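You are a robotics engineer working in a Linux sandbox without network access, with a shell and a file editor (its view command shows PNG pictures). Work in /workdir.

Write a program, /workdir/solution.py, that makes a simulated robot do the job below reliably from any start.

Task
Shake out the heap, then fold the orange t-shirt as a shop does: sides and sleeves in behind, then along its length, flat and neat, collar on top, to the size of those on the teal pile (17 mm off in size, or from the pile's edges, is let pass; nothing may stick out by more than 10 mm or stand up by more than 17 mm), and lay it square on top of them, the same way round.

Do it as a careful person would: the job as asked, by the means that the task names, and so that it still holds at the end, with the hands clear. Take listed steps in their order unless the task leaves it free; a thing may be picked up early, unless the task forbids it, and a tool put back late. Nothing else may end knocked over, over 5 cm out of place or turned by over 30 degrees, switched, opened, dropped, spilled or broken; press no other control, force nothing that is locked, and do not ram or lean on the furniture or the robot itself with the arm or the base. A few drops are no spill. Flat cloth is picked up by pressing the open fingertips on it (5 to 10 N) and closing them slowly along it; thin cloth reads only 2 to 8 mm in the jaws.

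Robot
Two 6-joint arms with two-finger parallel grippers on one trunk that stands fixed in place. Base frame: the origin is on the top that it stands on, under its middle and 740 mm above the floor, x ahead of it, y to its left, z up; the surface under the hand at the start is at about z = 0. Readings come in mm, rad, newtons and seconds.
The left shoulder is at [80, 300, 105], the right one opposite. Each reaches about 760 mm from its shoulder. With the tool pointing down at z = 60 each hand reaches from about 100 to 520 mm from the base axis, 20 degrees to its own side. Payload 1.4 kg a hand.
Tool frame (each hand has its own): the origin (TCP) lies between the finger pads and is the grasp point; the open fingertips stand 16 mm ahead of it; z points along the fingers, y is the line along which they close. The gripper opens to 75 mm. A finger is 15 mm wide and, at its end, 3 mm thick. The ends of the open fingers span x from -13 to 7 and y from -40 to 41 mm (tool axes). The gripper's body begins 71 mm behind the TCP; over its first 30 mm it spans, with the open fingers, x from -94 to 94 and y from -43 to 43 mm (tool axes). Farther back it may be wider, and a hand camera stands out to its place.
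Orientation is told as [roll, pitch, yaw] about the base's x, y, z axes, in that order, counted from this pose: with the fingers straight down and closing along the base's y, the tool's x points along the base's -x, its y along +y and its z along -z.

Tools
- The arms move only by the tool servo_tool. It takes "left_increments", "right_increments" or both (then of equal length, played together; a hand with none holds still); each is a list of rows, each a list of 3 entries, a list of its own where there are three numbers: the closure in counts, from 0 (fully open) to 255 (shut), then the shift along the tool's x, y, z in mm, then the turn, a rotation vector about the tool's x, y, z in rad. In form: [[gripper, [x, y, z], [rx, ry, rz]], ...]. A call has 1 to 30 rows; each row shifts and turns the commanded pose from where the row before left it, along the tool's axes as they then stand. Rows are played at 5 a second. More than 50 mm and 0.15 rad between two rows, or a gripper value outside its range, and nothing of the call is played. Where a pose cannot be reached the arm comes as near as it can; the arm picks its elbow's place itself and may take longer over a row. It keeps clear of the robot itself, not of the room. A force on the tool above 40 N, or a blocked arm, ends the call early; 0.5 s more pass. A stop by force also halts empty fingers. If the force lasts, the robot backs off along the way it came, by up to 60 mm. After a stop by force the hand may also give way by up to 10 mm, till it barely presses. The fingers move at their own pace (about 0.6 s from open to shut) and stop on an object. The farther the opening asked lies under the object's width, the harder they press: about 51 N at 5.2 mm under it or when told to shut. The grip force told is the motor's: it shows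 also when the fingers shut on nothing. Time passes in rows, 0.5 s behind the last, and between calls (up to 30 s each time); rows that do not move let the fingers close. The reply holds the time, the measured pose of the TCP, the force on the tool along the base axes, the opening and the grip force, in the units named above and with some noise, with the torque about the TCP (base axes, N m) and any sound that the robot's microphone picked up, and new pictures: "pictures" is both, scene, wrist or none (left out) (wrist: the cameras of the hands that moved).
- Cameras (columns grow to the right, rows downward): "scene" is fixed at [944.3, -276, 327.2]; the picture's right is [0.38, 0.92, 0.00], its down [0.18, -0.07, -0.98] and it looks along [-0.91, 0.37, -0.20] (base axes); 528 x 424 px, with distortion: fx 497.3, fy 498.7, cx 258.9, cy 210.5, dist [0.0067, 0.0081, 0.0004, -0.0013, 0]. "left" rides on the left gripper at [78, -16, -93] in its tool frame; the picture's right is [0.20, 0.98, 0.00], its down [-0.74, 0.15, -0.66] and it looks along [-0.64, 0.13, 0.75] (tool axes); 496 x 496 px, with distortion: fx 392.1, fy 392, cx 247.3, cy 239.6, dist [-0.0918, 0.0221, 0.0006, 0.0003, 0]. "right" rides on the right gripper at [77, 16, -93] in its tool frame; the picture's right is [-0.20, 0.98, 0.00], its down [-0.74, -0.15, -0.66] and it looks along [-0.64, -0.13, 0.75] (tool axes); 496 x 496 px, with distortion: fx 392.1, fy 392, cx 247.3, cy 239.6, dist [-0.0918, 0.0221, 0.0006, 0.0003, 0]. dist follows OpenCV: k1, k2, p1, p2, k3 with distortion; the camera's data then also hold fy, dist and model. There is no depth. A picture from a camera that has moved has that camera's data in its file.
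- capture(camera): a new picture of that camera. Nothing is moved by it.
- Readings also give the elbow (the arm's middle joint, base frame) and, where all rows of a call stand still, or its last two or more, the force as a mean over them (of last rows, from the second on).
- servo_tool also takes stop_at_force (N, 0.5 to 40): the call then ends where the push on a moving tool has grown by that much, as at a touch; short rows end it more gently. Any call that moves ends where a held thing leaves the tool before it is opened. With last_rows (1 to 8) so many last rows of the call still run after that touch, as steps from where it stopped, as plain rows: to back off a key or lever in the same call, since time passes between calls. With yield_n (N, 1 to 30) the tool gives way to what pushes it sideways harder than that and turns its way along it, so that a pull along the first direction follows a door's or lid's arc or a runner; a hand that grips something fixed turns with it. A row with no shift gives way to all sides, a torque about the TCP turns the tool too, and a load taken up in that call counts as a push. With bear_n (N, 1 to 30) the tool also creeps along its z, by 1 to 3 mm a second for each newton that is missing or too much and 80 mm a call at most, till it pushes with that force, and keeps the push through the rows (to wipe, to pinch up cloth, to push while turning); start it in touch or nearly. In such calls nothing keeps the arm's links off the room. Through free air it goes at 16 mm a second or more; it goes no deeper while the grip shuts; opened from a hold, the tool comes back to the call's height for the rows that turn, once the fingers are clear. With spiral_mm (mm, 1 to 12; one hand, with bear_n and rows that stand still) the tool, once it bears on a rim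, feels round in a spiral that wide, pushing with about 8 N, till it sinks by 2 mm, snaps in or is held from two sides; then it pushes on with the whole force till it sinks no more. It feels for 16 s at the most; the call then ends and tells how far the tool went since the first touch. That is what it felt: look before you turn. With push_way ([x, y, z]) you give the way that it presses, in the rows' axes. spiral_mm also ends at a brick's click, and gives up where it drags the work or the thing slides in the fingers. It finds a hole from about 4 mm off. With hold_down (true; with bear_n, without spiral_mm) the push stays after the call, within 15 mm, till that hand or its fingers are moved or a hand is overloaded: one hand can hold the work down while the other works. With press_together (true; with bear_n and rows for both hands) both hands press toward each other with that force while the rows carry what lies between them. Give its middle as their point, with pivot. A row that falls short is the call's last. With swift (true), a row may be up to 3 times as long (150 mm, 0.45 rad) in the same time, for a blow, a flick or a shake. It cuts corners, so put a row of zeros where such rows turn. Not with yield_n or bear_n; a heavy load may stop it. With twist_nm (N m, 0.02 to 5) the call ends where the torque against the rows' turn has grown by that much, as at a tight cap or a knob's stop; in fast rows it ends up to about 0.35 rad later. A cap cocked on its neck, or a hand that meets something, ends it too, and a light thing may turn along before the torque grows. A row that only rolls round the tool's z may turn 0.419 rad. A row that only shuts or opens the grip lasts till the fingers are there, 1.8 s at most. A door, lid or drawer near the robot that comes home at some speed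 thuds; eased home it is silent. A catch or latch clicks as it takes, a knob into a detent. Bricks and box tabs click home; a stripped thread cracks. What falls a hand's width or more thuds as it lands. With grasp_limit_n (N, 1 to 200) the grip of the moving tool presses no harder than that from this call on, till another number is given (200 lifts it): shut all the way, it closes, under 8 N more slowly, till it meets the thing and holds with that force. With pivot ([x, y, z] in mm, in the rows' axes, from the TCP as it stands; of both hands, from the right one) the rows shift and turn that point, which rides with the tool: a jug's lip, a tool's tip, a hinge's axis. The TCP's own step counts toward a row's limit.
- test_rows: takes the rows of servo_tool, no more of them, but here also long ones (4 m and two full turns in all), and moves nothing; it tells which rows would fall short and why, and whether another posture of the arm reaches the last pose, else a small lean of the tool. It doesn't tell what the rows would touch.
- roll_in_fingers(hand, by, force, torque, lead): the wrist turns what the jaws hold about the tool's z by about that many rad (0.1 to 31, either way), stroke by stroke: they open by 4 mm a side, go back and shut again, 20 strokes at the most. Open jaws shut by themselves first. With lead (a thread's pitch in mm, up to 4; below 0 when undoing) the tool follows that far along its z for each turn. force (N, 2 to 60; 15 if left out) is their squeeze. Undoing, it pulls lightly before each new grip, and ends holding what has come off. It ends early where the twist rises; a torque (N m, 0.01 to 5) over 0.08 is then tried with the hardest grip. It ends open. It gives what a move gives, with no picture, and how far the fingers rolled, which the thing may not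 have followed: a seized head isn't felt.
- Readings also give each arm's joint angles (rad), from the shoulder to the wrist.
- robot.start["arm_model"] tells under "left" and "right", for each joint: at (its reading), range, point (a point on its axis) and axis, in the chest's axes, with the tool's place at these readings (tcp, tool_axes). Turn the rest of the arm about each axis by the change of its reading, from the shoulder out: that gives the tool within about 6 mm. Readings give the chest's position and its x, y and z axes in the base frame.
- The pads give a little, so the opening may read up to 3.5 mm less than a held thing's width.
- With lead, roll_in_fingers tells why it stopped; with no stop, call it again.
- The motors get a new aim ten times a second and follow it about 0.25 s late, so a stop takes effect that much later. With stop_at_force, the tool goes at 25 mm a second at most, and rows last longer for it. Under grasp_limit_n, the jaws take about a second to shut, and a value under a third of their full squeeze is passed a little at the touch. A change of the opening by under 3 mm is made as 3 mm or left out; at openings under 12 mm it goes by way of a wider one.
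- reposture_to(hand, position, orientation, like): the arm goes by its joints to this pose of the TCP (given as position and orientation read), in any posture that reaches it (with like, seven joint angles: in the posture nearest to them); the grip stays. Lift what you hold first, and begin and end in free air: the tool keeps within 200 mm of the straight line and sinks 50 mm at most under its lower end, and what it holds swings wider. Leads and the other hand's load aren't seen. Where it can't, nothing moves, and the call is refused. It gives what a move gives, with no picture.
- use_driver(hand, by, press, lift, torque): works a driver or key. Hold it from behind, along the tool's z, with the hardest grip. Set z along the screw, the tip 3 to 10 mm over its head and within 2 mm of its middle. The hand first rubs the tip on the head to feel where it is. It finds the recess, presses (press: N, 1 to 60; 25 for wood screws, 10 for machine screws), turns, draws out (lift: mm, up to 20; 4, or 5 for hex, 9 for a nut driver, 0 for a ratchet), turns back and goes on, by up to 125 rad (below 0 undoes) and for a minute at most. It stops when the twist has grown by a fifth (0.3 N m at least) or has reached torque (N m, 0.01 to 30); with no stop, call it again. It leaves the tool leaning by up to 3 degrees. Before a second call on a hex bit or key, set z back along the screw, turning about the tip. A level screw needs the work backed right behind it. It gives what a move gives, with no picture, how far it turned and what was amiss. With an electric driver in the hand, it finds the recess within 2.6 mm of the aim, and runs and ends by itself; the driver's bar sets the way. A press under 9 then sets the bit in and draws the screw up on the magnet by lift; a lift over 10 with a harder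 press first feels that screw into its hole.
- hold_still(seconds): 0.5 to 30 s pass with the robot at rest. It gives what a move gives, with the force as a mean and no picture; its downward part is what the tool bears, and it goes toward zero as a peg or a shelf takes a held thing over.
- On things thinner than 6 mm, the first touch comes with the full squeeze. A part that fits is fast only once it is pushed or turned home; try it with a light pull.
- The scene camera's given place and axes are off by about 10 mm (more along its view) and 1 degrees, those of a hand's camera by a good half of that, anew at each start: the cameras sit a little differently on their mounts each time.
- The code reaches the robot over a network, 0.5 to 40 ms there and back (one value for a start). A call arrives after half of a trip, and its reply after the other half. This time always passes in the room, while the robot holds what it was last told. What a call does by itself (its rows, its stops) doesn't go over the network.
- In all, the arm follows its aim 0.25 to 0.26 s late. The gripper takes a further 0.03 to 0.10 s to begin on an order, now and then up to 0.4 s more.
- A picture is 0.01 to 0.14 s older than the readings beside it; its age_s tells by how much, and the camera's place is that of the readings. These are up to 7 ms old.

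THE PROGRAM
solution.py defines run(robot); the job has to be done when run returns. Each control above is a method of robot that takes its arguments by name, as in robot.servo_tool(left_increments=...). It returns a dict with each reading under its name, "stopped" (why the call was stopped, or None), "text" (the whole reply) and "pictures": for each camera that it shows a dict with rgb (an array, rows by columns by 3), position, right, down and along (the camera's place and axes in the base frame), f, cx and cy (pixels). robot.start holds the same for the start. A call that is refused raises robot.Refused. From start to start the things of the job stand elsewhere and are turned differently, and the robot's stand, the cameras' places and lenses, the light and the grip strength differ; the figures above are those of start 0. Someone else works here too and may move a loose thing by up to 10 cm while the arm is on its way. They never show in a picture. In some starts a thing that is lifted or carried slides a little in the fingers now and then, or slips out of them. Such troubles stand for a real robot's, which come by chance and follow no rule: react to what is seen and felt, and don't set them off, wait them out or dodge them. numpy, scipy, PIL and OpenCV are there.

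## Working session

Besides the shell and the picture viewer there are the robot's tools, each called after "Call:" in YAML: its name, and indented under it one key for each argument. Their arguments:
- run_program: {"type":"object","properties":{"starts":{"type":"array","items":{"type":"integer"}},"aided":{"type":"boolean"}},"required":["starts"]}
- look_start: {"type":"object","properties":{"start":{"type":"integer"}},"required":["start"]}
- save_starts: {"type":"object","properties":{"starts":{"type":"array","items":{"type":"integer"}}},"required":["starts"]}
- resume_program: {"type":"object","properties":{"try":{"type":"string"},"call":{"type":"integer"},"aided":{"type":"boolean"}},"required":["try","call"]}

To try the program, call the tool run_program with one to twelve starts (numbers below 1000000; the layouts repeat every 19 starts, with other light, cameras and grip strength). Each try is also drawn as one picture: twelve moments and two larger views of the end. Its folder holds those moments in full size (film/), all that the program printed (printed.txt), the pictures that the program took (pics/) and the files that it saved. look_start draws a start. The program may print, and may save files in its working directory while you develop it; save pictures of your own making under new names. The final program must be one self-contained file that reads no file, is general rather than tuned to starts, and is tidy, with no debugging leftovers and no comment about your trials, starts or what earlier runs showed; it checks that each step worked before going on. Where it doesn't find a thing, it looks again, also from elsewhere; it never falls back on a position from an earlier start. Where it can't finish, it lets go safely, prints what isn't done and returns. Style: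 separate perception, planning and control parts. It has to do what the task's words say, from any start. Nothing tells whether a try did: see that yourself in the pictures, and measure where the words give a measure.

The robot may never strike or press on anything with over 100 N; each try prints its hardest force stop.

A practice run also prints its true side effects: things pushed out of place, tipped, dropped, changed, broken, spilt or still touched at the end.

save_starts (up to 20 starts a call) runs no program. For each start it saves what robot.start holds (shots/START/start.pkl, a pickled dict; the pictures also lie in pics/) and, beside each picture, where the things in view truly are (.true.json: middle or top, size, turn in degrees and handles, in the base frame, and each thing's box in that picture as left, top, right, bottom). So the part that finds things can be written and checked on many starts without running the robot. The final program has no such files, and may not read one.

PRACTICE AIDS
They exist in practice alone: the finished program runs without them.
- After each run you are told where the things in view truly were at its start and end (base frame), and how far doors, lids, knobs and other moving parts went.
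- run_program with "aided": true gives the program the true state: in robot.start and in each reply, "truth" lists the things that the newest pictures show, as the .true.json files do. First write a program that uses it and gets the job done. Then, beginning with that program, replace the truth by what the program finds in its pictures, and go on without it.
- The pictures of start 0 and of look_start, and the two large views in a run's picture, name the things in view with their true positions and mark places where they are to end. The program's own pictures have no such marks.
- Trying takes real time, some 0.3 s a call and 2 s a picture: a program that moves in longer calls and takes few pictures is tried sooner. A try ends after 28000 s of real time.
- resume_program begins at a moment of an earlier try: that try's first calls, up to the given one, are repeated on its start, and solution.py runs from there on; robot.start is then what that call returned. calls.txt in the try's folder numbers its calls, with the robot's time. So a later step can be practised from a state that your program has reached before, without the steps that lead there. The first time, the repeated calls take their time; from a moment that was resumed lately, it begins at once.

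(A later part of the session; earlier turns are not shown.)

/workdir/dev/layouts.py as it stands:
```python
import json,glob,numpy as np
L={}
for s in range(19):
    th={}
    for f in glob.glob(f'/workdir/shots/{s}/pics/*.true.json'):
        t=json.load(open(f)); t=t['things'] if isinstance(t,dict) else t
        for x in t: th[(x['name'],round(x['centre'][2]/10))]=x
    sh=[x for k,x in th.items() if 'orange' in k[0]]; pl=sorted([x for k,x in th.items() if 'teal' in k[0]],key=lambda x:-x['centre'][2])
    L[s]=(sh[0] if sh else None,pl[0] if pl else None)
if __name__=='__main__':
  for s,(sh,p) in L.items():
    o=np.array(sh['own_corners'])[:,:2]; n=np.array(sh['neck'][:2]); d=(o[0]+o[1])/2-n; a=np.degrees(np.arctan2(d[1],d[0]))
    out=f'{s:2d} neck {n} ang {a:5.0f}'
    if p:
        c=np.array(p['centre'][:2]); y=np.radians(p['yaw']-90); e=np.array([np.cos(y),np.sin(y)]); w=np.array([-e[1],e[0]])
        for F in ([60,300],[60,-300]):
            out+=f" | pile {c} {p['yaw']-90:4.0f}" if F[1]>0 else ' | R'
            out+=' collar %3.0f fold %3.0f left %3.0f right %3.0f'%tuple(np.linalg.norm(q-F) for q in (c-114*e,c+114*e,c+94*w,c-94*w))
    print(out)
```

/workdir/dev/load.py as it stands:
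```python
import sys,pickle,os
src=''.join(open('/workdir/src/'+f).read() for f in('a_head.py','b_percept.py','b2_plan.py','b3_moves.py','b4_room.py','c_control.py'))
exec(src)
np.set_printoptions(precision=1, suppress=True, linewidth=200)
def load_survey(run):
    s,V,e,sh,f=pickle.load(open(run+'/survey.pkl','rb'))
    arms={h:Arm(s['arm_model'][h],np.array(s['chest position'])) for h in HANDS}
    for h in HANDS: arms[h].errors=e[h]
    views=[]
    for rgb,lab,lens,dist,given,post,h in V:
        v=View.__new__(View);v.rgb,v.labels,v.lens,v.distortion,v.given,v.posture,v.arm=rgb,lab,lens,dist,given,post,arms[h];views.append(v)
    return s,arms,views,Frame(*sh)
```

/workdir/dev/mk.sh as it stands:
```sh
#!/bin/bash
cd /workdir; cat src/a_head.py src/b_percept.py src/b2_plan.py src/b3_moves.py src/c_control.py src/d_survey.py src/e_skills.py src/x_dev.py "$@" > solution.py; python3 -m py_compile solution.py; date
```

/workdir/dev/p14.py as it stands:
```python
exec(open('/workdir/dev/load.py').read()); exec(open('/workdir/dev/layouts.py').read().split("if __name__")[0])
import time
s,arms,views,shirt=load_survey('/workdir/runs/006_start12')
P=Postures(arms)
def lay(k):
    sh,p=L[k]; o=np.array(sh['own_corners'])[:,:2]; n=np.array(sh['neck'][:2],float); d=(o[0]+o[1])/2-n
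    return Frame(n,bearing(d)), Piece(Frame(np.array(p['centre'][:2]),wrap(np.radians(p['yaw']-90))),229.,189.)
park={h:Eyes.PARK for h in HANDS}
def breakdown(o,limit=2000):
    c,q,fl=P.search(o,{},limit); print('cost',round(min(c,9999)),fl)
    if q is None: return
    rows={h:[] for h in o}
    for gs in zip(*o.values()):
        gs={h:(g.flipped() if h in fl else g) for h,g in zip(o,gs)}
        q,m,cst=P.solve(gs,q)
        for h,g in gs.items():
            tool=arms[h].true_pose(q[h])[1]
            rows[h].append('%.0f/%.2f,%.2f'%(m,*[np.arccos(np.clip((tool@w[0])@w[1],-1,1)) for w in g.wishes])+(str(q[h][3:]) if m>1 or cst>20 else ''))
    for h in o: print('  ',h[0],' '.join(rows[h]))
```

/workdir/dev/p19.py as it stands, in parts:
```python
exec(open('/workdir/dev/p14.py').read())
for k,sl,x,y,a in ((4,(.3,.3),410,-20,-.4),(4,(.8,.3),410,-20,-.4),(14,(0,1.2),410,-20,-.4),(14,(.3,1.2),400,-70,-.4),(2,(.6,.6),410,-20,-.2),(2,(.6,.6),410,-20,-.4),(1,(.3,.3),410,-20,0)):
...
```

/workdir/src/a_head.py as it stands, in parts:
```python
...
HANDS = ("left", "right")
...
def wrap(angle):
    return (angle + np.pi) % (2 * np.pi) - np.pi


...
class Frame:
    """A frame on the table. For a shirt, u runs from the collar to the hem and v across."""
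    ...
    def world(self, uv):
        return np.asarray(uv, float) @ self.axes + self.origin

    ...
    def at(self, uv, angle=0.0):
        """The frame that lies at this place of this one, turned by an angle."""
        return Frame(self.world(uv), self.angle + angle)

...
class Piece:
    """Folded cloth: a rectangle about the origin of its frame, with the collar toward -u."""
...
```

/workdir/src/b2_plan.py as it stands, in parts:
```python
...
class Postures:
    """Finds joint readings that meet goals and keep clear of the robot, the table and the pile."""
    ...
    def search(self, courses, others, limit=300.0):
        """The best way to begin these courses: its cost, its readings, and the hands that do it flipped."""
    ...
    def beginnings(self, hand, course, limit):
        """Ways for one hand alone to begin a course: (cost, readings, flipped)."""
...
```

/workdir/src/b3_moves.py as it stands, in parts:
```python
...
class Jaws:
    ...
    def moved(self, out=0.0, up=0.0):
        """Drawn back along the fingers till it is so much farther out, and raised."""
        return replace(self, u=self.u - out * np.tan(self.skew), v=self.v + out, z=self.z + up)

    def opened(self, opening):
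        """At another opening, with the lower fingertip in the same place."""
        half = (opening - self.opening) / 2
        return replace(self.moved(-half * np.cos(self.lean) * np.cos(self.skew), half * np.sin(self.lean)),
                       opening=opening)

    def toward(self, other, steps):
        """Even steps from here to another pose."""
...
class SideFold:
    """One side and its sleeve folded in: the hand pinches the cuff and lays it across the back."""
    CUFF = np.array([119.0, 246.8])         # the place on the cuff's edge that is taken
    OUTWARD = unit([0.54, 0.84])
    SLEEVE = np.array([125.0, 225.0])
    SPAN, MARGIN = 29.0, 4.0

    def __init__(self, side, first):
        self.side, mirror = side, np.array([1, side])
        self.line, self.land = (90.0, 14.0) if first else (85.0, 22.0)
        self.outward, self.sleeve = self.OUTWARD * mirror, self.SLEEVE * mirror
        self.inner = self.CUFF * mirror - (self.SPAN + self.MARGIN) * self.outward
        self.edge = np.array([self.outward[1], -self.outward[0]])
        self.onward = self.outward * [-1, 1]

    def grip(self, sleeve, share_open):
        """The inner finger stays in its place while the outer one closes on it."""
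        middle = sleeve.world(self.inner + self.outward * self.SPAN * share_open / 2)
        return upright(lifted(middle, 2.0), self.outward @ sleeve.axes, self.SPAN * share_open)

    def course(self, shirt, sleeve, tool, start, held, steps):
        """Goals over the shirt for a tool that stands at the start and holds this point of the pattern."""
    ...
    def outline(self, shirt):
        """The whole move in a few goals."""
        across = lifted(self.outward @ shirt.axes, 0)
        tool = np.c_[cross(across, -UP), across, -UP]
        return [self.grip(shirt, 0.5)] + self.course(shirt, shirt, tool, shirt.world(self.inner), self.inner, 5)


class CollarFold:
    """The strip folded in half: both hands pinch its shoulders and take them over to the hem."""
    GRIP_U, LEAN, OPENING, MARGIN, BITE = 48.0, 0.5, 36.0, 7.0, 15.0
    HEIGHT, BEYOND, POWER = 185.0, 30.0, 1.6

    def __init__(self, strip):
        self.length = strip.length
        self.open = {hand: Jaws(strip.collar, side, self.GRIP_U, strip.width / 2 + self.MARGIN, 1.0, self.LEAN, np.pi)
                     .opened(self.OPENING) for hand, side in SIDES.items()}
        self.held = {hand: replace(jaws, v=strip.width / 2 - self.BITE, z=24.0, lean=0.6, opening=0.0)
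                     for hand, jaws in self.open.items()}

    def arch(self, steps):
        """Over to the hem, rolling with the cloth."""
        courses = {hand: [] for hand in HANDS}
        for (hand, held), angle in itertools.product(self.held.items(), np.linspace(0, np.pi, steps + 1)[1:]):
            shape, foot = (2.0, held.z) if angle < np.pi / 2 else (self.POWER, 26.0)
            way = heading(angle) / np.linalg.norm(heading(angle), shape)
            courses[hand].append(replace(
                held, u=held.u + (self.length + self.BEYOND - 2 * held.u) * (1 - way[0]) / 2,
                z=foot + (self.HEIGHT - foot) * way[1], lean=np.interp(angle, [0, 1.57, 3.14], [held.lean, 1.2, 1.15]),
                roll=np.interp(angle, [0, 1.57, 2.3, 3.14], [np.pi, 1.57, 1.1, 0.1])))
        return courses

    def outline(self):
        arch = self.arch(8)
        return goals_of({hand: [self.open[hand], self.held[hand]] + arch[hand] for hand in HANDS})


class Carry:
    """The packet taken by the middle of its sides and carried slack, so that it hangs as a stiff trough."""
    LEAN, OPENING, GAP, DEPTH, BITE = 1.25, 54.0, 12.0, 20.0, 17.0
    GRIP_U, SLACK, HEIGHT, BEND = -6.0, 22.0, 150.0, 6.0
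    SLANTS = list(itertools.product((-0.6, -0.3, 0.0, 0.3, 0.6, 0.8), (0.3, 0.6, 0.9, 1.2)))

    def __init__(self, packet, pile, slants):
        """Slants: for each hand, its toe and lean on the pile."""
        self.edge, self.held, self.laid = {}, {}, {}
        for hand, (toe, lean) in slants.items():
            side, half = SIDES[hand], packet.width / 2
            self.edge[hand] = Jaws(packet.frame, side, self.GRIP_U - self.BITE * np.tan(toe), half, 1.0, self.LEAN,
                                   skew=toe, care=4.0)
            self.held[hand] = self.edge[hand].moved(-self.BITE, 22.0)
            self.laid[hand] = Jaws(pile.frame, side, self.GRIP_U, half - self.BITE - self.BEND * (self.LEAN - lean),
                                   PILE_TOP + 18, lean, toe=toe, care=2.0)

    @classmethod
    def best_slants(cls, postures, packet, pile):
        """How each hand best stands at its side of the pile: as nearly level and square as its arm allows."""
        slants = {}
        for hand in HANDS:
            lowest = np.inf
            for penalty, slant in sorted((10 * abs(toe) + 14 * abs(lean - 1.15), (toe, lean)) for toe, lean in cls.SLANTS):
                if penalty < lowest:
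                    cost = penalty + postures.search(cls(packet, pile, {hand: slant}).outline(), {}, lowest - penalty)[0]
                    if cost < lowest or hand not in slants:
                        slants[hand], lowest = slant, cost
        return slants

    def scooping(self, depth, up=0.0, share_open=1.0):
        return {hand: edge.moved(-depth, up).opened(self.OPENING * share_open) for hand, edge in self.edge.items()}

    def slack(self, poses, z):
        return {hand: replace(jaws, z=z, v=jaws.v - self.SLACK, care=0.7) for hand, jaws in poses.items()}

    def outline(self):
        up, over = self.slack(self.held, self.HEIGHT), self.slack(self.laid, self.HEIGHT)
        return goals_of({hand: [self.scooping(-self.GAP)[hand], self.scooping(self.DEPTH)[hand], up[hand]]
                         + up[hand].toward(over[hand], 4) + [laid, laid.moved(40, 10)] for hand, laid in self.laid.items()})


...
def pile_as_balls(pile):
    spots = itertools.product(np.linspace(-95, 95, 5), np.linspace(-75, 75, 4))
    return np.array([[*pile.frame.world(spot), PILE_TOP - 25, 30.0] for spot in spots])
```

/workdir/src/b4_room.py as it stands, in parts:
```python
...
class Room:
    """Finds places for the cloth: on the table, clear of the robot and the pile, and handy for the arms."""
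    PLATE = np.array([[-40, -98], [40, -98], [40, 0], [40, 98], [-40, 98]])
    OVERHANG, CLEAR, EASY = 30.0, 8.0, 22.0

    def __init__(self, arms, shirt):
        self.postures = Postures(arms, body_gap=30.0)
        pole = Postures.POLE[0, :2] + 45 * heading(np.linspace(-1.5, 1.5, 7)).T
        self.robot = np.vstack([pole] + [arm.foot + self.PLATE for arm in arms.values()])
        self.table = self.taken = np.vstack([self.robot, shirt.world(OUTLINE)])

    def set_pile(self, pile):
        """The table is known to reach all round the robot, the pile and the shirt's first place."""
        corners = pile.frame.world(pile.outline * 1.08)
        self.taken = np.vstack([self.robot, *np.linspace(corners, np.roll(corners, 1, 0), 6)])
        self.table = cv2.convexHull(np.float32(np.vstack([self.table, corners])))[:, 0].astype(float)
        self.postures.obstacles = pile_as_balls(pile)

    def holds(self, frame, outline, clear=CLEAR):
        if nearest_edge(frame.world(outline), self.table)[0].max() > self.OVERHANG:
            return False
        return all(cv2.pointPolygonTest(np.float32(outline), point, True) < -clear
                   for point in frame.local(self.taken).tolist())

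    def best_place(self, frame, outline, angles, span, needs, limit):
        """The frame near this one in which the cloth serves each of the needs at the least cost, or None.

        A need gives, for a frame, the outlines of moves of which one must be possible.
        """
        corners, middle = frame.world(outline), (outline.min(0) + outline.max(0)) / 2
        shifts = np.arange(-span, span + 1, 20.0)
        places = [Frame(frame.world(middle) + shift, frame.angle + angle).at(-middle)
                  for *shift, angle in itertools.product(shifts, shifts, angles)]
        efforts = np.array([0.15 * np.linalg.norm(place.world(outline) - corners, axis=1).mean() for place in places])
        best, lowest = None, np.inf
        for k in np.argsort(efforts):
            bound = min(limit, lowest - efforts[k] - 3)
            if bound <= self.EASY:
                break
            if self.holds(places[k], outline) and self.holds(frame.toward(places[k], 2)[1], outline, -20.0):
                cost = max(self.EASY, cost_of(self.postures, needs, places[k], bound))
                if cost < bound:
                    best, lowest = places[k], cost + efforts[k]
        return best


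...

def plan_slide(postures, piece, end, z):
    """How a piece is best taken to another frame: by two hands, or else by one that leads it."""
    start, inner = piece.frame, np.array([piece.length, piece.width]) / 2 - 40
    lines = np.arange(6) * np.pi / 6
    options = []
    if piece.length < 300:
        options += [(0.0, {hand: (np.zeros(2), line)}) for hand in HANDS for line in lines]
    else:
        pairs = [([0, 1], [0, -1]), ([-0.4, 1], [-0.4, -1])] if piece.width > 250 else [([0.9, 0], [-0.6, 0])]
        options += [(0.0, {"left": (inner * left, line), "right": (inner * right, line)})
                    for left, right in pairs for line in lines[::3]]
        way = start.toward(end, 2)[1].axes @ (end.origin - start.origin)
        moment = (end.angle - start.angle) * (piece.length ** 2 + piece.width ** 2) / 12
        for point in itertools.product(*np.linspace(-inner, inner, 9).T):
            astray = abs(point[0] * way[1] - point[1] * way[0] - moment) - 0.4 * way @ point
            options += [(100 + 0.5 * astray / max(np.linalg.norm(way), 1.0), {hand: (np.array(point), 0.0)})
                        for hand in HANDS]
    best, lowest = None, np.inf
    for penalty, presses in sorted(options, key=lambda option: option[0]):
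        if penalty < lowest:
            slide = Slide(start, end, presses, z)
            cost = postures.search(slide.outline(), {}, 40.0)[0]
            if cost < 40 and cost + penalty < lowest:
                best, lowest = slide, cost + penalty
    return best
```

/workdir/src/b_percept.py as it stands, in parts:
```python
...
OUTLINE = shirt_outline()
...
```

```bash
cd /workdir && python3 - <<'EOF'
s=open('src/b3_moves.py').read()
i=s.index('    @classmethod\n    def best_slants'); j=s.index('    def slack(')
s=s[:i]+'''    @classmethod
    def plan(cls, postures, packet, pile, limit):
        """The least cost, and the carry in which each hand stands as nearly level and square as its arm allows."""
        options = sorted((8 * abs(toe) + 12 * abs(lean - 1.2), (toe, lean)) for toe, lean in cls.SLANTS)
        slants = {}
        for hand in HANDS:
            best = np.inf, np.inf, None
            for penalty, slant in options:
                bound = min(limit, best[0] - penalty)
                if bound > cls.EASY:
                    cost = postures.search(cls(packet, pile, {**slants, hand: slant}).outline(), {}, bound)[0]
                    if cost < bound:
                        best = cost + penalty, cost, slant
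            _, cost, slants[hand] = best
            if cost > limit:
                return cost, None
        return cost, cls(packet, pile, slants)

    def scooping(self, depth, up=0.0, share_open=1.0):
        return {hand: replace(edge.moved(-depth, up).opened(self.OPENING * share_open), care=4 if share_open == 1 else 1)
                for hand, edge in self.edge.items()}

'''+s[j:]
s=s.replace('''1.0, self.LEAN,
                                   skew=toe, care=4.0)''','''1.0, self.LEAN, skew=toe)''')
s=s.replace("GRIP_U, SLACK, HEIGHT, BEND = -6.0, 22.0, 150.0, 6.0","GRIP_U, SLACK, HEIGHT, BEND, EASY = -6.0, 22.0, 150.0, 6.0, 25.0")
s=s.replace("HEIGHT, BEYOND, POWER = 185.0, 30.0, 1.6","HEIGHT, BEYOND, POWER, EASY = 185.0, 30.0, 1.6, 24.0")
s=s.replace("SPAN, MARGIN = 29.0, 4.0","SPAN, MARGIN, EASY = 29.0, 4.0, 15.0")
s=s.replace('''        return [self.grip(shirt, 0.5)] + self.course(shirt, shirt, tool, shirt.world(self.inner), self.inner, 5)
''','''        return [self.grip(shirt, 0.5)] + self.course(shirt, shirt, tool, shirt.world(self.inner), self.inner, 5)

    def plan(self, postures, shirt, limit):
        """The least cost, and the hand that does it at that."""
        return min((postures.search({hand: self.outline(shirt)}, {}, limit)[0], hand) for hand in HANDS)
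''')
s=s.replace('''    def __init__(self, side, first):
        self.side, mirror = side, np.array([1, side])
        self.line, self.land = (90.0, 14.0) if first else (85.0, 22.0)''','''    ORDER = (-1, 1)

    def __init__(self, side):
        self.side, mirror = side, np.array([1, side])
        self.line, self.land = (90.0, 14.0) if side == self.ORDER[0] else (85.0, 22.0)''').replace("15.0\n\n    ORDER","15.0\n    ORDER")
open('src/b3_moves.py','w').write(s)

s=open('src/b4_room.py').read()
i=s.index('    def best_place('); j=s.index('def plan_slide(')
s=s[:i]+'''    def best_place(self, frame, outline, angles, shifts, strains, limit):
        """The frame in which the greatest of the strains and the way there are least; None if all pass the limit."""
        corners, middle = frame.world(outline), (outline.min(0) + outline.max(0)) / 2
        places = [Frame(frame.world(middle) + shift, frame.angle + angle).at(-middle)
                  for *shift, angle in itertools.product(shifts, shifts, angles)]
        efforts = np.array([0.15 * np.linalg.norm(place.world(outline) - corners, axis=1).mean() for place in places])
        best, lowest = None, np.inf
        for k in np.argsort(efforts):
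            bound = min(limit, lowest - efforts[k] - 3)
            if bound <= 0:
                break
            if self.holds(places[k], outline) and self.holds(frame.toward(places[k], 2)[1], outline, -20.0):
                strain = worst_strain(strains, self.postures, places[k], bound)
                if strain < bound:
                    best, lowest = places[k], strain + efforts[k]
        return best


def side_strain(side):
    """A strain tells how much more a move costs, with the cloth in some frame, than where it is easy."""
    return lambda postures, shirt, limit: SideFold(side).plan(postures, shirt, limit + SideFold.EASY)[0] - SideFold.EASY


def collar_strain(length, width, middle=0.0):
    def strain(postures, frame, limit):
        outline = CollarFold(Piece(frame.at([middle, 0]), length, width)).outline()
        return postures.search(outline, {}, limit + CollarFold.EASY)[0] - CollarFold.EASY
    return strain


def carry_strain(packet, pile):
    def strain(postures, frame, limit):
        return Carry.plan(postures, replace(packet, frame=frame), pile, limit + Carry.EASY)[0] - Carry.EASY
    return strain


def worst_strain(strains, postures, frame, limit):
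    worst = 0.0
    for strain in strains:
        if worst < limit:
            worst = max(worst, strain(postures, frame, limit))
    return worst


'''+s[j:]
s=s.replace("OVERHANG, CLEAR, EASY = 30.0, 8.0, 22.0","OVERHANG, CLEAR = 30.0, 8.0")
open('src/b4_room.py','w').write(s)
EOF
cat > dev/p17.py <<'EOF'
exec(open('/workdir/dev/p14.py').read())
def fmt(f): return 'None' if f is None else '(%d,%d,%.2f)'%(*f.origin,f.angle)
def sl(s): return None if s is None else {h[0]:p[0].round().tolist() for h,p in s.presses.items()}
def R(c): return round(min(999,c))
for k in map(int,sys.argv[1:]):
    sh,pile=lay(k); P.obstacles=pile_as_balls(pile); t=time.time()
    room=Room(arms,sh); room.set_pile(pile)
    S=[side_strain(1),side_strain(-1),collar_strain(436,178,201)]
    out=[k,fmt(sh),[R(n(P,sh,300)) for n in S]]
    for needs in (S,S[:2]):
        if worst_strain(needs,P,sh,5)<5: out.append('stay'); break
        f=room.best_place(sh,OUTLINE,np.linspace(-.3,.3,7),np.arange(-140,141,20),needs,20); out+=[fmt(f),round(time.time()-t)]
        if f is not None:
            out+=[[R(n(P,f,300)) for n in S],sl(plan_slide(P,Piece(sh.at([209,0]),451.,333.),f.at([209,0]),3.))]; sh=f; break
    st=Piece(sh.at([201,0]),436.,178.); need=[collar_strain(436,178)]
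    if worst_strain(need,P,st.frame,10)>10:
        f=room.best_place(st.frame,st.outline,np.linspace(-.9,.9,13),np.arange(-200,201,25),need,45); out+=['| strip',fmt(f and f.at([-218,0])),round(time.time()-t)]
        if f: out+=[R(need[0](P,f,300)),sl(plan_slide(P,st,f,8.))]; st=replace(st,frame=f)
    pk=Piece(st.frame.at([218+22-113,0],np.pi),226.,182.)
    f=room.best_place(pk.frame,pk.outline,wrap(np.arange(-.8,.3,.2)-pk.frame.angle),np.arange(-120,121,30),[carry_strain(pk,pile)],25)
    out+=['| packet',fmt(pk.frame),fmt(f),round(time.time()-t)]
    if f:
        c,carry=Carry.plan(P,replace(pk,frame=f),pile,100); out+=[R(c),[(j.toe,j.lean) for j in carry.laid.values()],sl(plan_slide(P,pk,f,8.))]
    print(*out,round(time.time()-t),flush=True)
EOF
(timeout 570 python3 dev/p17.py 0 1 2 4 5 6 7 8 9 3 > /tmp/a.txt 2>&1 & timeout 570 python3 dev/p17.py  10 11 13 14 15 17 16 18 > /tmp/b.txt 2>&1; wait); cat /tmp/a.txt /tmp/b.txt
```

```text
0 (88,53,-0.20) [-9, -11, 4] stay | packet (409,-12,2.94) (379,-42,0.20) 63 32 [(0.0, 0.3), (0.0, 1.2)] {'r': [0.0, 0.0]} 66
1 (99,-95,0.05) [-11, -5, 35] (99,-34,0.05) 7 [-10, -4, -3] {'l': [-74.0, 126.0], 'r': [-74.0, -126.0]} | packet (426,-19,3.19) (396,-19,5.48) 48 30 [(0.6, 0.9), (0.3, 1.2)] {'r': [0.0, 0.0]} 50
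2 (85,-32,0.03) [-10, -2, -1] stay | packet (412,-22,3.17) (352,67,5.48) 42 23 [(0.6, 0.6), (0.0, 1.2)] {'r': [0.0, 0.0]} 43
4 (88,-35,0.01) [-10, 0, 0] stay | packet (415,-30,3.16) (385,29,5.48) 19 26 [(0.6, 0.3), (-0.6, 1.2)] {'r': [0.0, 0.0]} 23
5 (74,0,0.04) [-10, -7, -5] stay | packet (401,12,3.18) (371,12,5.48) 9 28 [(0.6, 1.2), (-0.3, 1.2)] {'l': [0.0, 0.0]} 11
6 (94,-74,0.00) [-11, 22, 22] (94,-34,0.00) 5 [-10, 1, 0] {'l': [-74.0, 126.0], 'r': [-74.0, -126.0]} | packet (421,-32,3.15) (391,-32,5.48) 7 23 [(0.8, 1.2), (0.6, 1.2)] {'r': [0.0, 0.0]} 9
7 (73,37,-0.10) [-7, -11, 3] stay | packet (399,5,3.05) (369,95,5.48) 31 25 [(0.6, 0.6), (0.0, 1.2)] {'l': [0.0, 0.0]} 32
8 (98,29,-0.16) [-8, -8, -7] stay | packet (421,-23,2.98) (391,6,5.48) 4 27 [(0.8, 0.6), (-0.3, 1.2)] {'l': [0.0, 0.0]} 6
9 (75,24,-0.08) [-9, -8, 2] stay | packet (402,0,3.07) (372,-30,5.48) 5 23 [(0.6, 1.2), (0.6, 1.2)] {'r': [0.0, 0.0]} 7
3 (256,-502,0.79) [999, -11, 100] None 12 (261,-466,0.69) 13 [-4, -11, 108] {'l': [0.0, 126.0], 'r': [0.0, -126.0]} | strip (165,-346,0.39) 52 32 {'r': [-44.0, 49.0]} | packet (484,-215,3.53) (394,-185,5.48) 81 31 [(0.3, 0.3), (-0.3, 0.9)] {'r': [0.0, 0.0]} 85
10 (95,-104,0.16) [-11, -10, 37] (92,-43,0.06) 6 [-10, 0, 0] {'l': [0.0, 126.0], 'r': [0.0, -126.0]} | packet (419,-22,3.20) (359,37,5.48) 32 24 [(0.8, 0.6), (-0.3, 1.2)] {'r': [0.0, 0.0]} 34
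11 (98,-86,-0.01) [-10, 35, 31] (118,-46,-0.01) 5 [-10, -5, -1] {'l': [-74.0, 126.0], 'r': [-74.0, -126.0]} | packet (445,-47,3.14) (415,-17,5.48) 9 25 [(0.6, 1.2), (0.3, 1.2)] {'r': [0.0, 0.0]} 10
13 (102,-46,-0.09) [-10, 17, 4] (101,-26,0.01) 3 [-10, -2, -3] {'l': [-74.0, 126.0], 'r': [-74.0, -126.0]} | packet (429,-23,3.15) (399,6,5.48) 9 26 [(0.8, 0.9), (-0.6, 1.2)] {'l': [0.0, 0.0]} 11
14 (131,-165,0.04) [-11, -11, 999] (91,-44,0.04) 21 [-10, 3, 4] {'l': [-74.0, 126.0], 'r': [-74.0, -126.0]} | packet (418,-30,3.19) (418,-30,5.48) 22 24 [(0.6, 1.2), (0.3, 1.2)] {'r': [0.0, 0.0]} 24
15 (83,-57,0.07) [-11, 2, 7] (103,-37,0.07) 3 [-5, -7, -3] {'l': [0.0, 126.0], 'r': [0.0, -126.0]} | packet (430,-13,3.21) (400,16,5.48) 7 23 [(0.6, 1.2), (0.6, 1.2)] {'l': [0.0, 0.0]} 9
17 (79,-3,0.01) [-8, -8, -5] stay | packet (406,0,3.15) (376,30,5.48) 4 24 [(0.6, 0.6), (-0.3, 1.2)] {'l': [0.0, 0.0]} 6
16 (354,-511,1.01) [-5, -3, 417] None 33 stay | strip (201,-381,0.56) 96 69 {'r': [-89.0, 49.0]} | packet (494,-199,3.70) (464,-199,6.28) 389 27 [(0.0, 0.6), (0.3, 1.2)] {'r': [0.0, 0.0]} 391
```

```bash
cd /workdir && python3 - <<'EOF'
s=open('src/b3_moves.py').read()
i=s.index('    @classmethod\n    def plan'); j=s.index('    def scooping(')
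s=s[:i]+'''    @classmethod
    def best_slants(cls, postures, packet, pile):
        """How each hand best stands at its side of the pile: as nearly level and square as its arm allows."""
        options = sorted((12 * abs(toe) + 14 * abs(lean - 1.2), (toe, lean)) for toe, lean in cls.SLANTS)
        slants = {}
        for hand in HANDS:
            lowest, best = 300.0, options[0][1]
            for penalty, slant in options:
                if penalty + cls.EASY < lowest:
                    outline = cls(packet, pile, {**slants, hand: slant}).outline()
                    cost = penalty + postures.search(outline, {}, lowest - penalty)[0]
                    if cost < lowest:
                        lowest, best = cost, slant
            slants[hand] = best
        return slants

'''+s[j:]
open('src/b3_moves.py','w').write(s)
s=open('src/b4_room.py').read()
s=s.replace('''def carry_strain(packet, pile):
    def strain(postures, frame, limit):
        return Carry.plan(postures, replace(packet, frame=frame), pile, limit + Carry.EASY)[0] - Carry.EASY
''','''def carry_strain(packet, pile, slants):
    def strain(postures, frame, limit):
        outline = Carry(replace(packet, frame=frame), pile, slants).outline()
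        return postures.search(outline, {}, limit + Carry.EASY)[0] - Carry.EASY
''')
open('src/b4_room.py','w').write(s)
s=open('dev/p17.py').read()
s=s.replace("    f=room.best_place(pk.frame","    slants=Carry.best_slants(Postures(arms),replace(pk,frame=Frame(pk.frame.origin,-.45)),pile); need=carry_strain(pk,pile,slants)\n    f=room.best_place(pk.frame").replace("[carry_strain(pk,pile)],25","[need],25").replace("np.arange(-.8,.3,.2)","np.arange(-.75,.2,.15)")
s=s.replace("c,carry=Carry.plan(P,replace(pk,frame=f),pile,100); out+=[R(c),[(j.toe,j.lean) for j in carry.laid.values()],","out+=[R(need(P,f,100)),list(slants.values()),")
open('dev/p17.py','w').write(s)
EOF
(timeout 570 python3 dev/p17.py 0 1 2 4 5 6 7 8 9 3 > /tmp/a.txt 2>&1 & timeout 570 python3 dev/p17.py  10 11 13 14 15 17 18 > /tmp/b.txt 2>&1; wait); cat /tmp/a.txt /tmp/b.txt | sed 's/^\([0-9]*\) .*| packet/\1/'
```

```text
0 (409,-12,2.94) (379,-12,0.15) 25 7 [(0.0, 0.3), (0.0, 1.2)] {'r': [0.0, 0.0]} 25
1 (426,-19,3.19) (396,10,5.53) 26 8 [(0.6, 0.9), (0.0, 1.2)] {'l': [0.0, 0.0]} 27
2 (412,-22,3.17) (412,-22,5.98) 5 1 [(0.0, 0.3), (0.0, 1.2)] {'r': [0.0, 0.0]} 6
4 (415,-30,3.16) None 49 49
5 (401,12,3.18) (371,42,5.53) 4 6 [(0.6, 1.2), (0.0, 1.2)] {'l': [0.0, 0.0]} 5
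6 (421,-32,3.15) (391,57,5.53) 8 -2 [(0.6, 0.9), (0.0, 1.2)] {'r': [0.0, 0.0]} 9
7 (399,5,3.05) (369,5,5.83) 16 5 [(0.0, 0.3), (0.0, 1.2)] {'r': [0.0, 0.0]} 16
8 (421,-23,2.98) (391,-23,5.68) 4 3 [(0.3, 0.3), (0.0, 1.2)] {'r': [0.0, 0.0]} 4
9 (402,0,3.07) (402,29,5.83) 31 11 [(0.0, 0.9), (0.3, 1.2)] {'r': [0.0, 0.0]} 31
3 (484,-215,3.53) (394,-185,5.53) 53 0 [(0.3, 0.3), (0.0, 1.2)] {'r': [0.0, 0.0]} 54
10 (419,-22,3.20) (389,-82,5.68) 34 12 [(0.0, 0.3), (0.0, 1.2)] {'r': [0.0, 0.0]} 34
11 (445,-47,3.14) (385,-77,5.68) 17 10 [(0.0, 1.2), (0.0, 1.2)] {'r': [0.0, 0.0]} 17
13 (429,-23,3.15) (429,-23,5.83) 17 9 [(0.0, 0.6), (0.0, 1.2)] {'r': [0.0, 0.0]} 18
14 (418,-30,3.19) (418,-60,5.83) 22 -2 [(0.3, 1.2), (0.0, 1.2)] {'r': [0.0, 0.0]} 23
15 (430,-13,3.21) (400,16,5.68) 6 2 [(0.3, 1.2), (0.3, 1.2)] {'r': [0.0, 0.0]} 7
17 (406,0,3.15) (406,30,5.98) 15 4 [(0.0, 0.3), (0.3, 1.2)] {'l': [0.0, 0.0]} 16
18 (500,-229,3.51) (500,-229,5.98) 110 1 [(0.3, 0.3), (0.0, 1.2)] {'r': [0.0, 0.0]} 111
```

```bash
cd /workdir && python3 - <<'EOF'
s=open('src/b3_moves.py').read()
i=s.index('        options = sorted((12 * abs(toe)'); j=s.index('    def scooping(')
s=s[:i]+'''        def cost(slants):
            slanting = sum(10 * abs(toe) + 22 * abs(lean - 1.2) for toe, lean in slants.values())
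            return slanting, max(cls.EASY, postures.search(cls(packet, pile, slants).outline(), {})[0])

        alone = [{slant: cost({hand: slant}) for slant in cls.SLANTS} for hand in HANDS]
        least = {pair: alone[0][pair[0]][0] + alone[1][pair[1]][0] + max(alone[0][pair[0]][1], alone[1][pair[1]][1])
                 for pair in itertools.product(cls.SLANTS, repeat=2)}
        lowest, best = np.inf, None
        for pair in sorted(least, key=least.get)[:80]:
            if least[pair] < lowest:
                total = sum(cost(dict(zip(HANDS, pair))))
                if total < lowest:
                    lowest, best = total, dict(zip(HANDS, pair))
        return best

'''+s[j:]
open('src/b3_moves.py','w').write(s)
EOF
cat > dev/p18.py <<'EOF'
exec(open('/workdir/dev/p14.py').read())
for k in map(int,sys.argv[1:]):
    sh,pile=lay(k); P.obstacles=pile_as_balls(pile); t=time.time()
    x,y=(400,-20) if sh.origin[1]>-300 else (450,-210)
    pk=Piece(Frame(np.array([x,y],float),-.5),226.,182.)
    sl=Carry.best_slants(Postures(arms),pk,pile)
    print(k,sl,round(time.time()-t,1),sl and [round(min(999,P.search(Carry(replace(pk,frame=Frame(np.array([x,y],float),a)),pile,sl).outline(),{})[0])) for a in np.arange(-.9,.1,.15)],flush=True)
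EOF
(python3 dev/p18.py 0 1 2 3 4 5 6 7 8 9 > /tmp/a.txt & python3 dev/p18.py  10 11 12 13 14 15 16 17 18 > /tmp/b.txt; wait); cat /tmp/a.txt /tmp/b.txt
```

```text
0 {'left': (0.3, 0.3), 'right': (-0.3, 1.2)} 6.4 [89, 30, 25, 25, 25, 25, 31]
1 {'left': (0.8, 0.9), 'right': (-0.6, 1.2)} 7.2 [30, 23, 44, 38, 24, 30, 46]
2 {'left': (0.6, 0.6), 'right': (-0.3, 1.2)} 5.3 [24, 32, 23, 23, 461, 31, 23]
3 {'left': (0.6, 0.9), 'right': (0.0, 1.2)} 4.8 [90, 55, 36, 34, 34, 35, 47]
4 {'left': (0.0, 0.3), 'right': (-0.3, 1.2)} 22.3 [115, 79, 60, 61, 132, 131, 132]
5 {'left': (0.6, 1.2), 'right': (-0.3, 1.2)} 4.9 [28, 32, 28, 28, 163, 31, 29]
6 {'left': (0.6, 1.2), 'right': (-0.3, 1.2)} 7.9 [37, 37, 37, 37, 202, 37, 37]
7 {'left': (0.6, 0.6), 'right': (-0.3, 1.2)} 6.1 [26, 32, 26, 26, 489, 31, 26]
8 {'left': (0.8, 0.6), 'right': (-0.6, 1.2)} 7.2 [30, 29, 29, 31, 29, 30, 47]
9 {'left': (0.6, 1.2), 'right': (0.6, 1.2)} 6.4 [24, 31, 33, 37, 190, 32, 35]
10 {'left': (0.6, 0.6), 'right': (-0.3, 1.2)} 5.3 [29, 32, 28, 28, 999, 31, 29]
11 {'left': (0.3, 1.2), 'right': (0.6, 1.2)} 6.1 [46, 31, 33, 50, 46, 23, 36]
12 None 1.8 None
13 {'left': (0.3, 0.6), 'right': (-0.3, 1.2)} 5.0 [89, 30, 25, 25, 25, 25, 31]
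14 {'left': (0.3, 1.2), 'right': (-0.3, 1.2)} 4.7 [62, 67, 67, 77, 82, 116, 157]
15 {'left': (0.3, 1.2), 'right': (0.6, 1.2)} 5.8 [46, 31, 33, 50, 46, 26, 36]
16 {'left': (0.0, 0.3), 'right': (0.3, 1.2)} 5.4 [135, 109, 57, 42, 44, 45, 23]
17 {'left': (0.6, 0.6), 'right': (-0.3, 1.2)} 5.0 [24, 32, 24, 24, 256, 31, 24]
18 {'left': (0.6, 0.6), 'right': (0.0, 1.2)} 6.0 [84, 55, 39, 39, 39, 39, 44]
```

```bash
cd /workdir && cat > dev/p19.py <<'EOF'
exec(open('/workdir/dev/p14.py').read())
np.set_printoptions(precision=2)
sh,pile=lay(2); P.obstacles=pile_as_balls(pile)
for a in (-.45,-.3,-.15):
    o=Carry(Piece(Frame(np.array([400,-20],float),a),226.,182.),pile,{'left':(.6,.6),'right':(-.3,1.2)}).outline()
    for h in HANDS: print(a,h,[(round(c),q,f) for c,q,f in P.beginnings(h,o[h],3000)])
    breakdown(o)
sh,pile=lay(4); P.obstacles=pile_as_balls(pile)
for sl in (((.6,.3),(-.6,1.2)),((.6,.3),(-.3,1.2))):
    o=Carry(Piece(Frame(np.array([400,-20],float),-.6),226.,182.),pile,dict(zip(HANDS,sl))).outline(); breakdown(o)
EOF
python3 dev/p19.py
```

```text
-0.45 left [(16, array([ 0.13,  0.55,  2.1 , -0.27,  0.44,  0.77]), False), (246, array([ 0.27,  0.36,  2.63, -0.94,  0.63, -1.96]), True)]
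-0.45 right [(16, array([ 0.06,  0.34,  2.41, -0.24,  0.4 ,  0.63]), False), (58, array([ 0.23,  0.16,  2.96, -1.07,  0.61, -1.96]), True)]
cost 23 []
   l 2/0.02,0.02[-0.27  0.44  0.77] 2/0.02,0.02[-0.41  0.5   0.92] 0/0.03,0.01 0/0.11,0.02 0/0.17,0.01 0/0.11,0.02 0/0.13,0.04 0/0.00,0.00 0/0.04,0.01
   r 2/0.02,0.02[-0.24  0.4   0.63] 2/0.02,0.02[-0.46  0.47  0.82] 0/0.04,0.02 0/0.02,0.01 0/0.01,0.00 0/0.03,0.01 0/0.10,0.04 0/0.00,0.00 0/0.00,0.00
-0.3 left [(1534, array([ 0.14,  0.45,  2.34, -0.62,  0.55,  1.  ]), False), (245, array([ 0.3 ,  0.31,  2.69, -0.95,  0.68, -1.96]), True)]
-0.3 right [(17, array([0.06, 0.48, 2.1 , 0.3 , 0.34, 0.22]), False)]
cost 461 ['left']
   l 2/0.01,0.02[-0.95  0.68 -1.96] 2/0.02,0.02[-0.95  0.75 -1.91] 0/0.03,0.03 0/0.27,0.11 1/0.36,0.65[ 0.28  0.57 -1.96] 1/0.78,0.71[-0.48  0.28 -1.96] 0/0.94,0.60[-1.44  0.14 -1.96] 34/0.91,0.96[-1.29  0.12 -1.98] 15/0.94,0.99[-1.04  0.43 -1.96]
   r 2/0.02,0.02[0.3  0.34 0.22] 2/0.01,0.02[0.02 0.37 0.47] 0/0.04,0.01 0/0.06,0.01 1/0.03,0.01[-0.15  0.72  1.23] 1/0.02,0.01[-0.15  0.91  1.4 ] 0/0.12,0.05[-0.02  1.13  1.52] 34/0.00,0.00[-0.19  0.99  1.47] 15/0.00,0.00[-0.31  0.96  1.46]
-0.15 left [(38, array([ 0.17,  0.38,  2.54, -0.89,  0.71,  1.17]), False), (244, array([ 0.39,  0.28,  2.81, -1.14,  0.88, -1.82]), True)]
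-0.15 right [(17, array([ 0.06,  0.68,  1.74,  0.85,  0.35, -0.21]), False)]
cost 31 []
   l 2/0.02,0.02[-0.89  0.71  1.17] 2/0.02,0.02[-0.91  0.79  1.24] 1/0.41,0.26[-1.03  0.38  1.64] 0/0.12,0.05 0/0.17,0.01 0/0.14,0.02 0/0.13,0.04 0/0.00,0.00 0/0.04,0.01
   r 2/0.02,0.02[ 0.85  0.35 -0.21] 2/0.01,0.02[0.58 0.34 0.04] 1/0.04,0.01[0.81 0.32 0.2 ] 0/0.12,0.02 0/0.09,0.03 0/0.01,0.01 0/0.08,0.03 0/0.00,0.00 0/0.00,0.00
cost 103 []
   l 2/0.02,0.02[0.18 0.36 0.47] 2/0.02,0.02[-0.04  0.4   0.67] 0/0.03,0.01 0/0.12,0.01 0/0.09,0.02 0/0.10,0.04 1/0.34,0.11[ 1.44  0.66 -1.44] 8/0.13,0.00[ 1.29  0.82 -1.47] 0/0.01,0.00
   r 2/0.02,0.02[0.19 0.35 0.28] 2/0.01,0.02[-0.14  0.39  0.58] 0/0.05,0.01 0/0.05,0.01 0/0.02,0.01 0/0.04,0.01 1/0.31,0.34[-0.22  1.02  1.95] 8/0.10,0.19[-0.07  0.86  1.81] 0/0.10,0.01
cost 50 ['right']
   l 3/0.02,0.02[0.18 0.36 0.47] 2/0.02,0.02[-0.04  0.4   0.67] 2/0.03,0.01[0.2  0.41 0.78] 0/0.12,0.01 0/0.09,0.02 0/0.10,0.04 0/0.16,0.12 1/0.03,0.00[ 1.3   0.92 -1.41] 1/0.03,0.00[ 1.42  0.92 -1.42]
   r 3/0.04,0.07[-0.98  0.6  -1.96] 2/0.02,0.02[-1.09  0.76 -1.9 ] 2/0.19,0.18[-0.85  0.79 -1.72] 0/0.05,0.02 0/0.04,0.01 0/0.03,0.01 0/0.21,0.05 1/0.38,0.01[-0.22  0.91 -1.53] 1/0.40,0.00[-0.37  0.88 -1.54]
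```

```bash
cd /workdir && python3 - <<'EOF'
s=open('src/b3_moves.py').read()
s=s.replace('''        return {hand: replace(jaws, z=z, v=jaws.v - self.SLACK, care=0.7) for hand, jaws in poses.items()}''','''        return {hand: replace(jaws, z=z, v=jaws.v - self.SLACK, lean=min(jaws.lean, 0.8), care=0.7)
                for hand, jaws in poses.items()}''')
open('src/b3_moves.py','w').write(s)
EOF
(python3 dev/p18.py 0 1 2 3 4 5 6 7 8 9 > /tmp/a.txt & python3 dev/p18.py  10 11 12 13 14 15 16 17 18 > /tmp/b.txt; wait); cat /tmp/a.txt /tmp/b.txt
```

```text
0 {'left': (0.8, 0.9), 'right': (-0.3, 1.2)} 7.5 [46, 50, 38, 38, 42, 38, 40]
1 {'left': (0.8, 0.9), 'right': (-0.3, 1.2)} 5.2 [46, 50, 44, 65, 23, 23, 33]
2 {'left': (0.8, 0.9), 'right': (-0.3, 1.2)} 5.0 [46, 50, 45, 31, 30, 30, 33]
3 {'left': (0.6, 0.9), 'right': (0.0, 1.2)} 4.7 [100, 55, 36, 34, 34, 34, 47]
4 {'left': (0.0, 0.3), 'right': (-0.3, 1.2)} 28.6 [115, 79, 60, 65, 132, 183, 130]
5 {'left': (0.6, 1.2), 'right': (-0.3, 1.2)} 4.9 [44, 52, 45, 28, 28, 29, 29]
6 {'left': (0.8, 1.2), 'right': (0.8, 1.2)} 5.3 [28, 28, 28, 28, 46, 52, 55]
7 {'left': (0.8, 1.2), 'right': (0.0, 1.2)} 6.5 [49, 50, 65, 42, 41, 41, 41]
8 {'left': (0.8, 0.9), 'right': (-0.3, 1.2)} 7.5 [46, 50, 41, 42, 42, 42, 43]
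9 {'left': (0.6, 1.2), 'right': (0.8, 1.2)} 5.1 [23, 23, 22, 22, 36, 50, 42]
10 {'left': (0.8, 0.6), 'right': (-0.3, 1.2)} 5.5 [46, 50, 45, 24, 24, 24, 33]
11 {'left': (0.3, 1.2), 'right': (0.8, 1.2)} 4.8 [46, 29, 23, 23, 52, 50, 112]
12 None 1.8 None
13 {'left': (0.8, 0.9), 'right': (-0.3, 1.2)} 4.7 [46, 50, 45, 26, 26, 26, 33]
14 {'left': (0.3, 1.2), 'right': (-0.3, 1.2)} 4.6 [62, 74, 67, 77, 82, 116, 150]
15 {'left': (0.3, 1.2), 'right': (0.8, 1.2)} 4.9 [46, 29, 25, 25, 52, 50, 115]
16 {'left': (0.0, 0.3), 'right': (0.3, 1.2)} 5.1 [135, 109, 57, 42, 44, 45, 23]
17 {'left': (0.8, 0.9), 'right': (-0.3, 1.2)} 6.5 [46, 50, 45, 33, 33, 33, 35]
18 {'left': (0.6, 0.6), 'right': (0.0, 1.2)} 6.0 [83, 55, 39, 39, 39, 39, 44]
```

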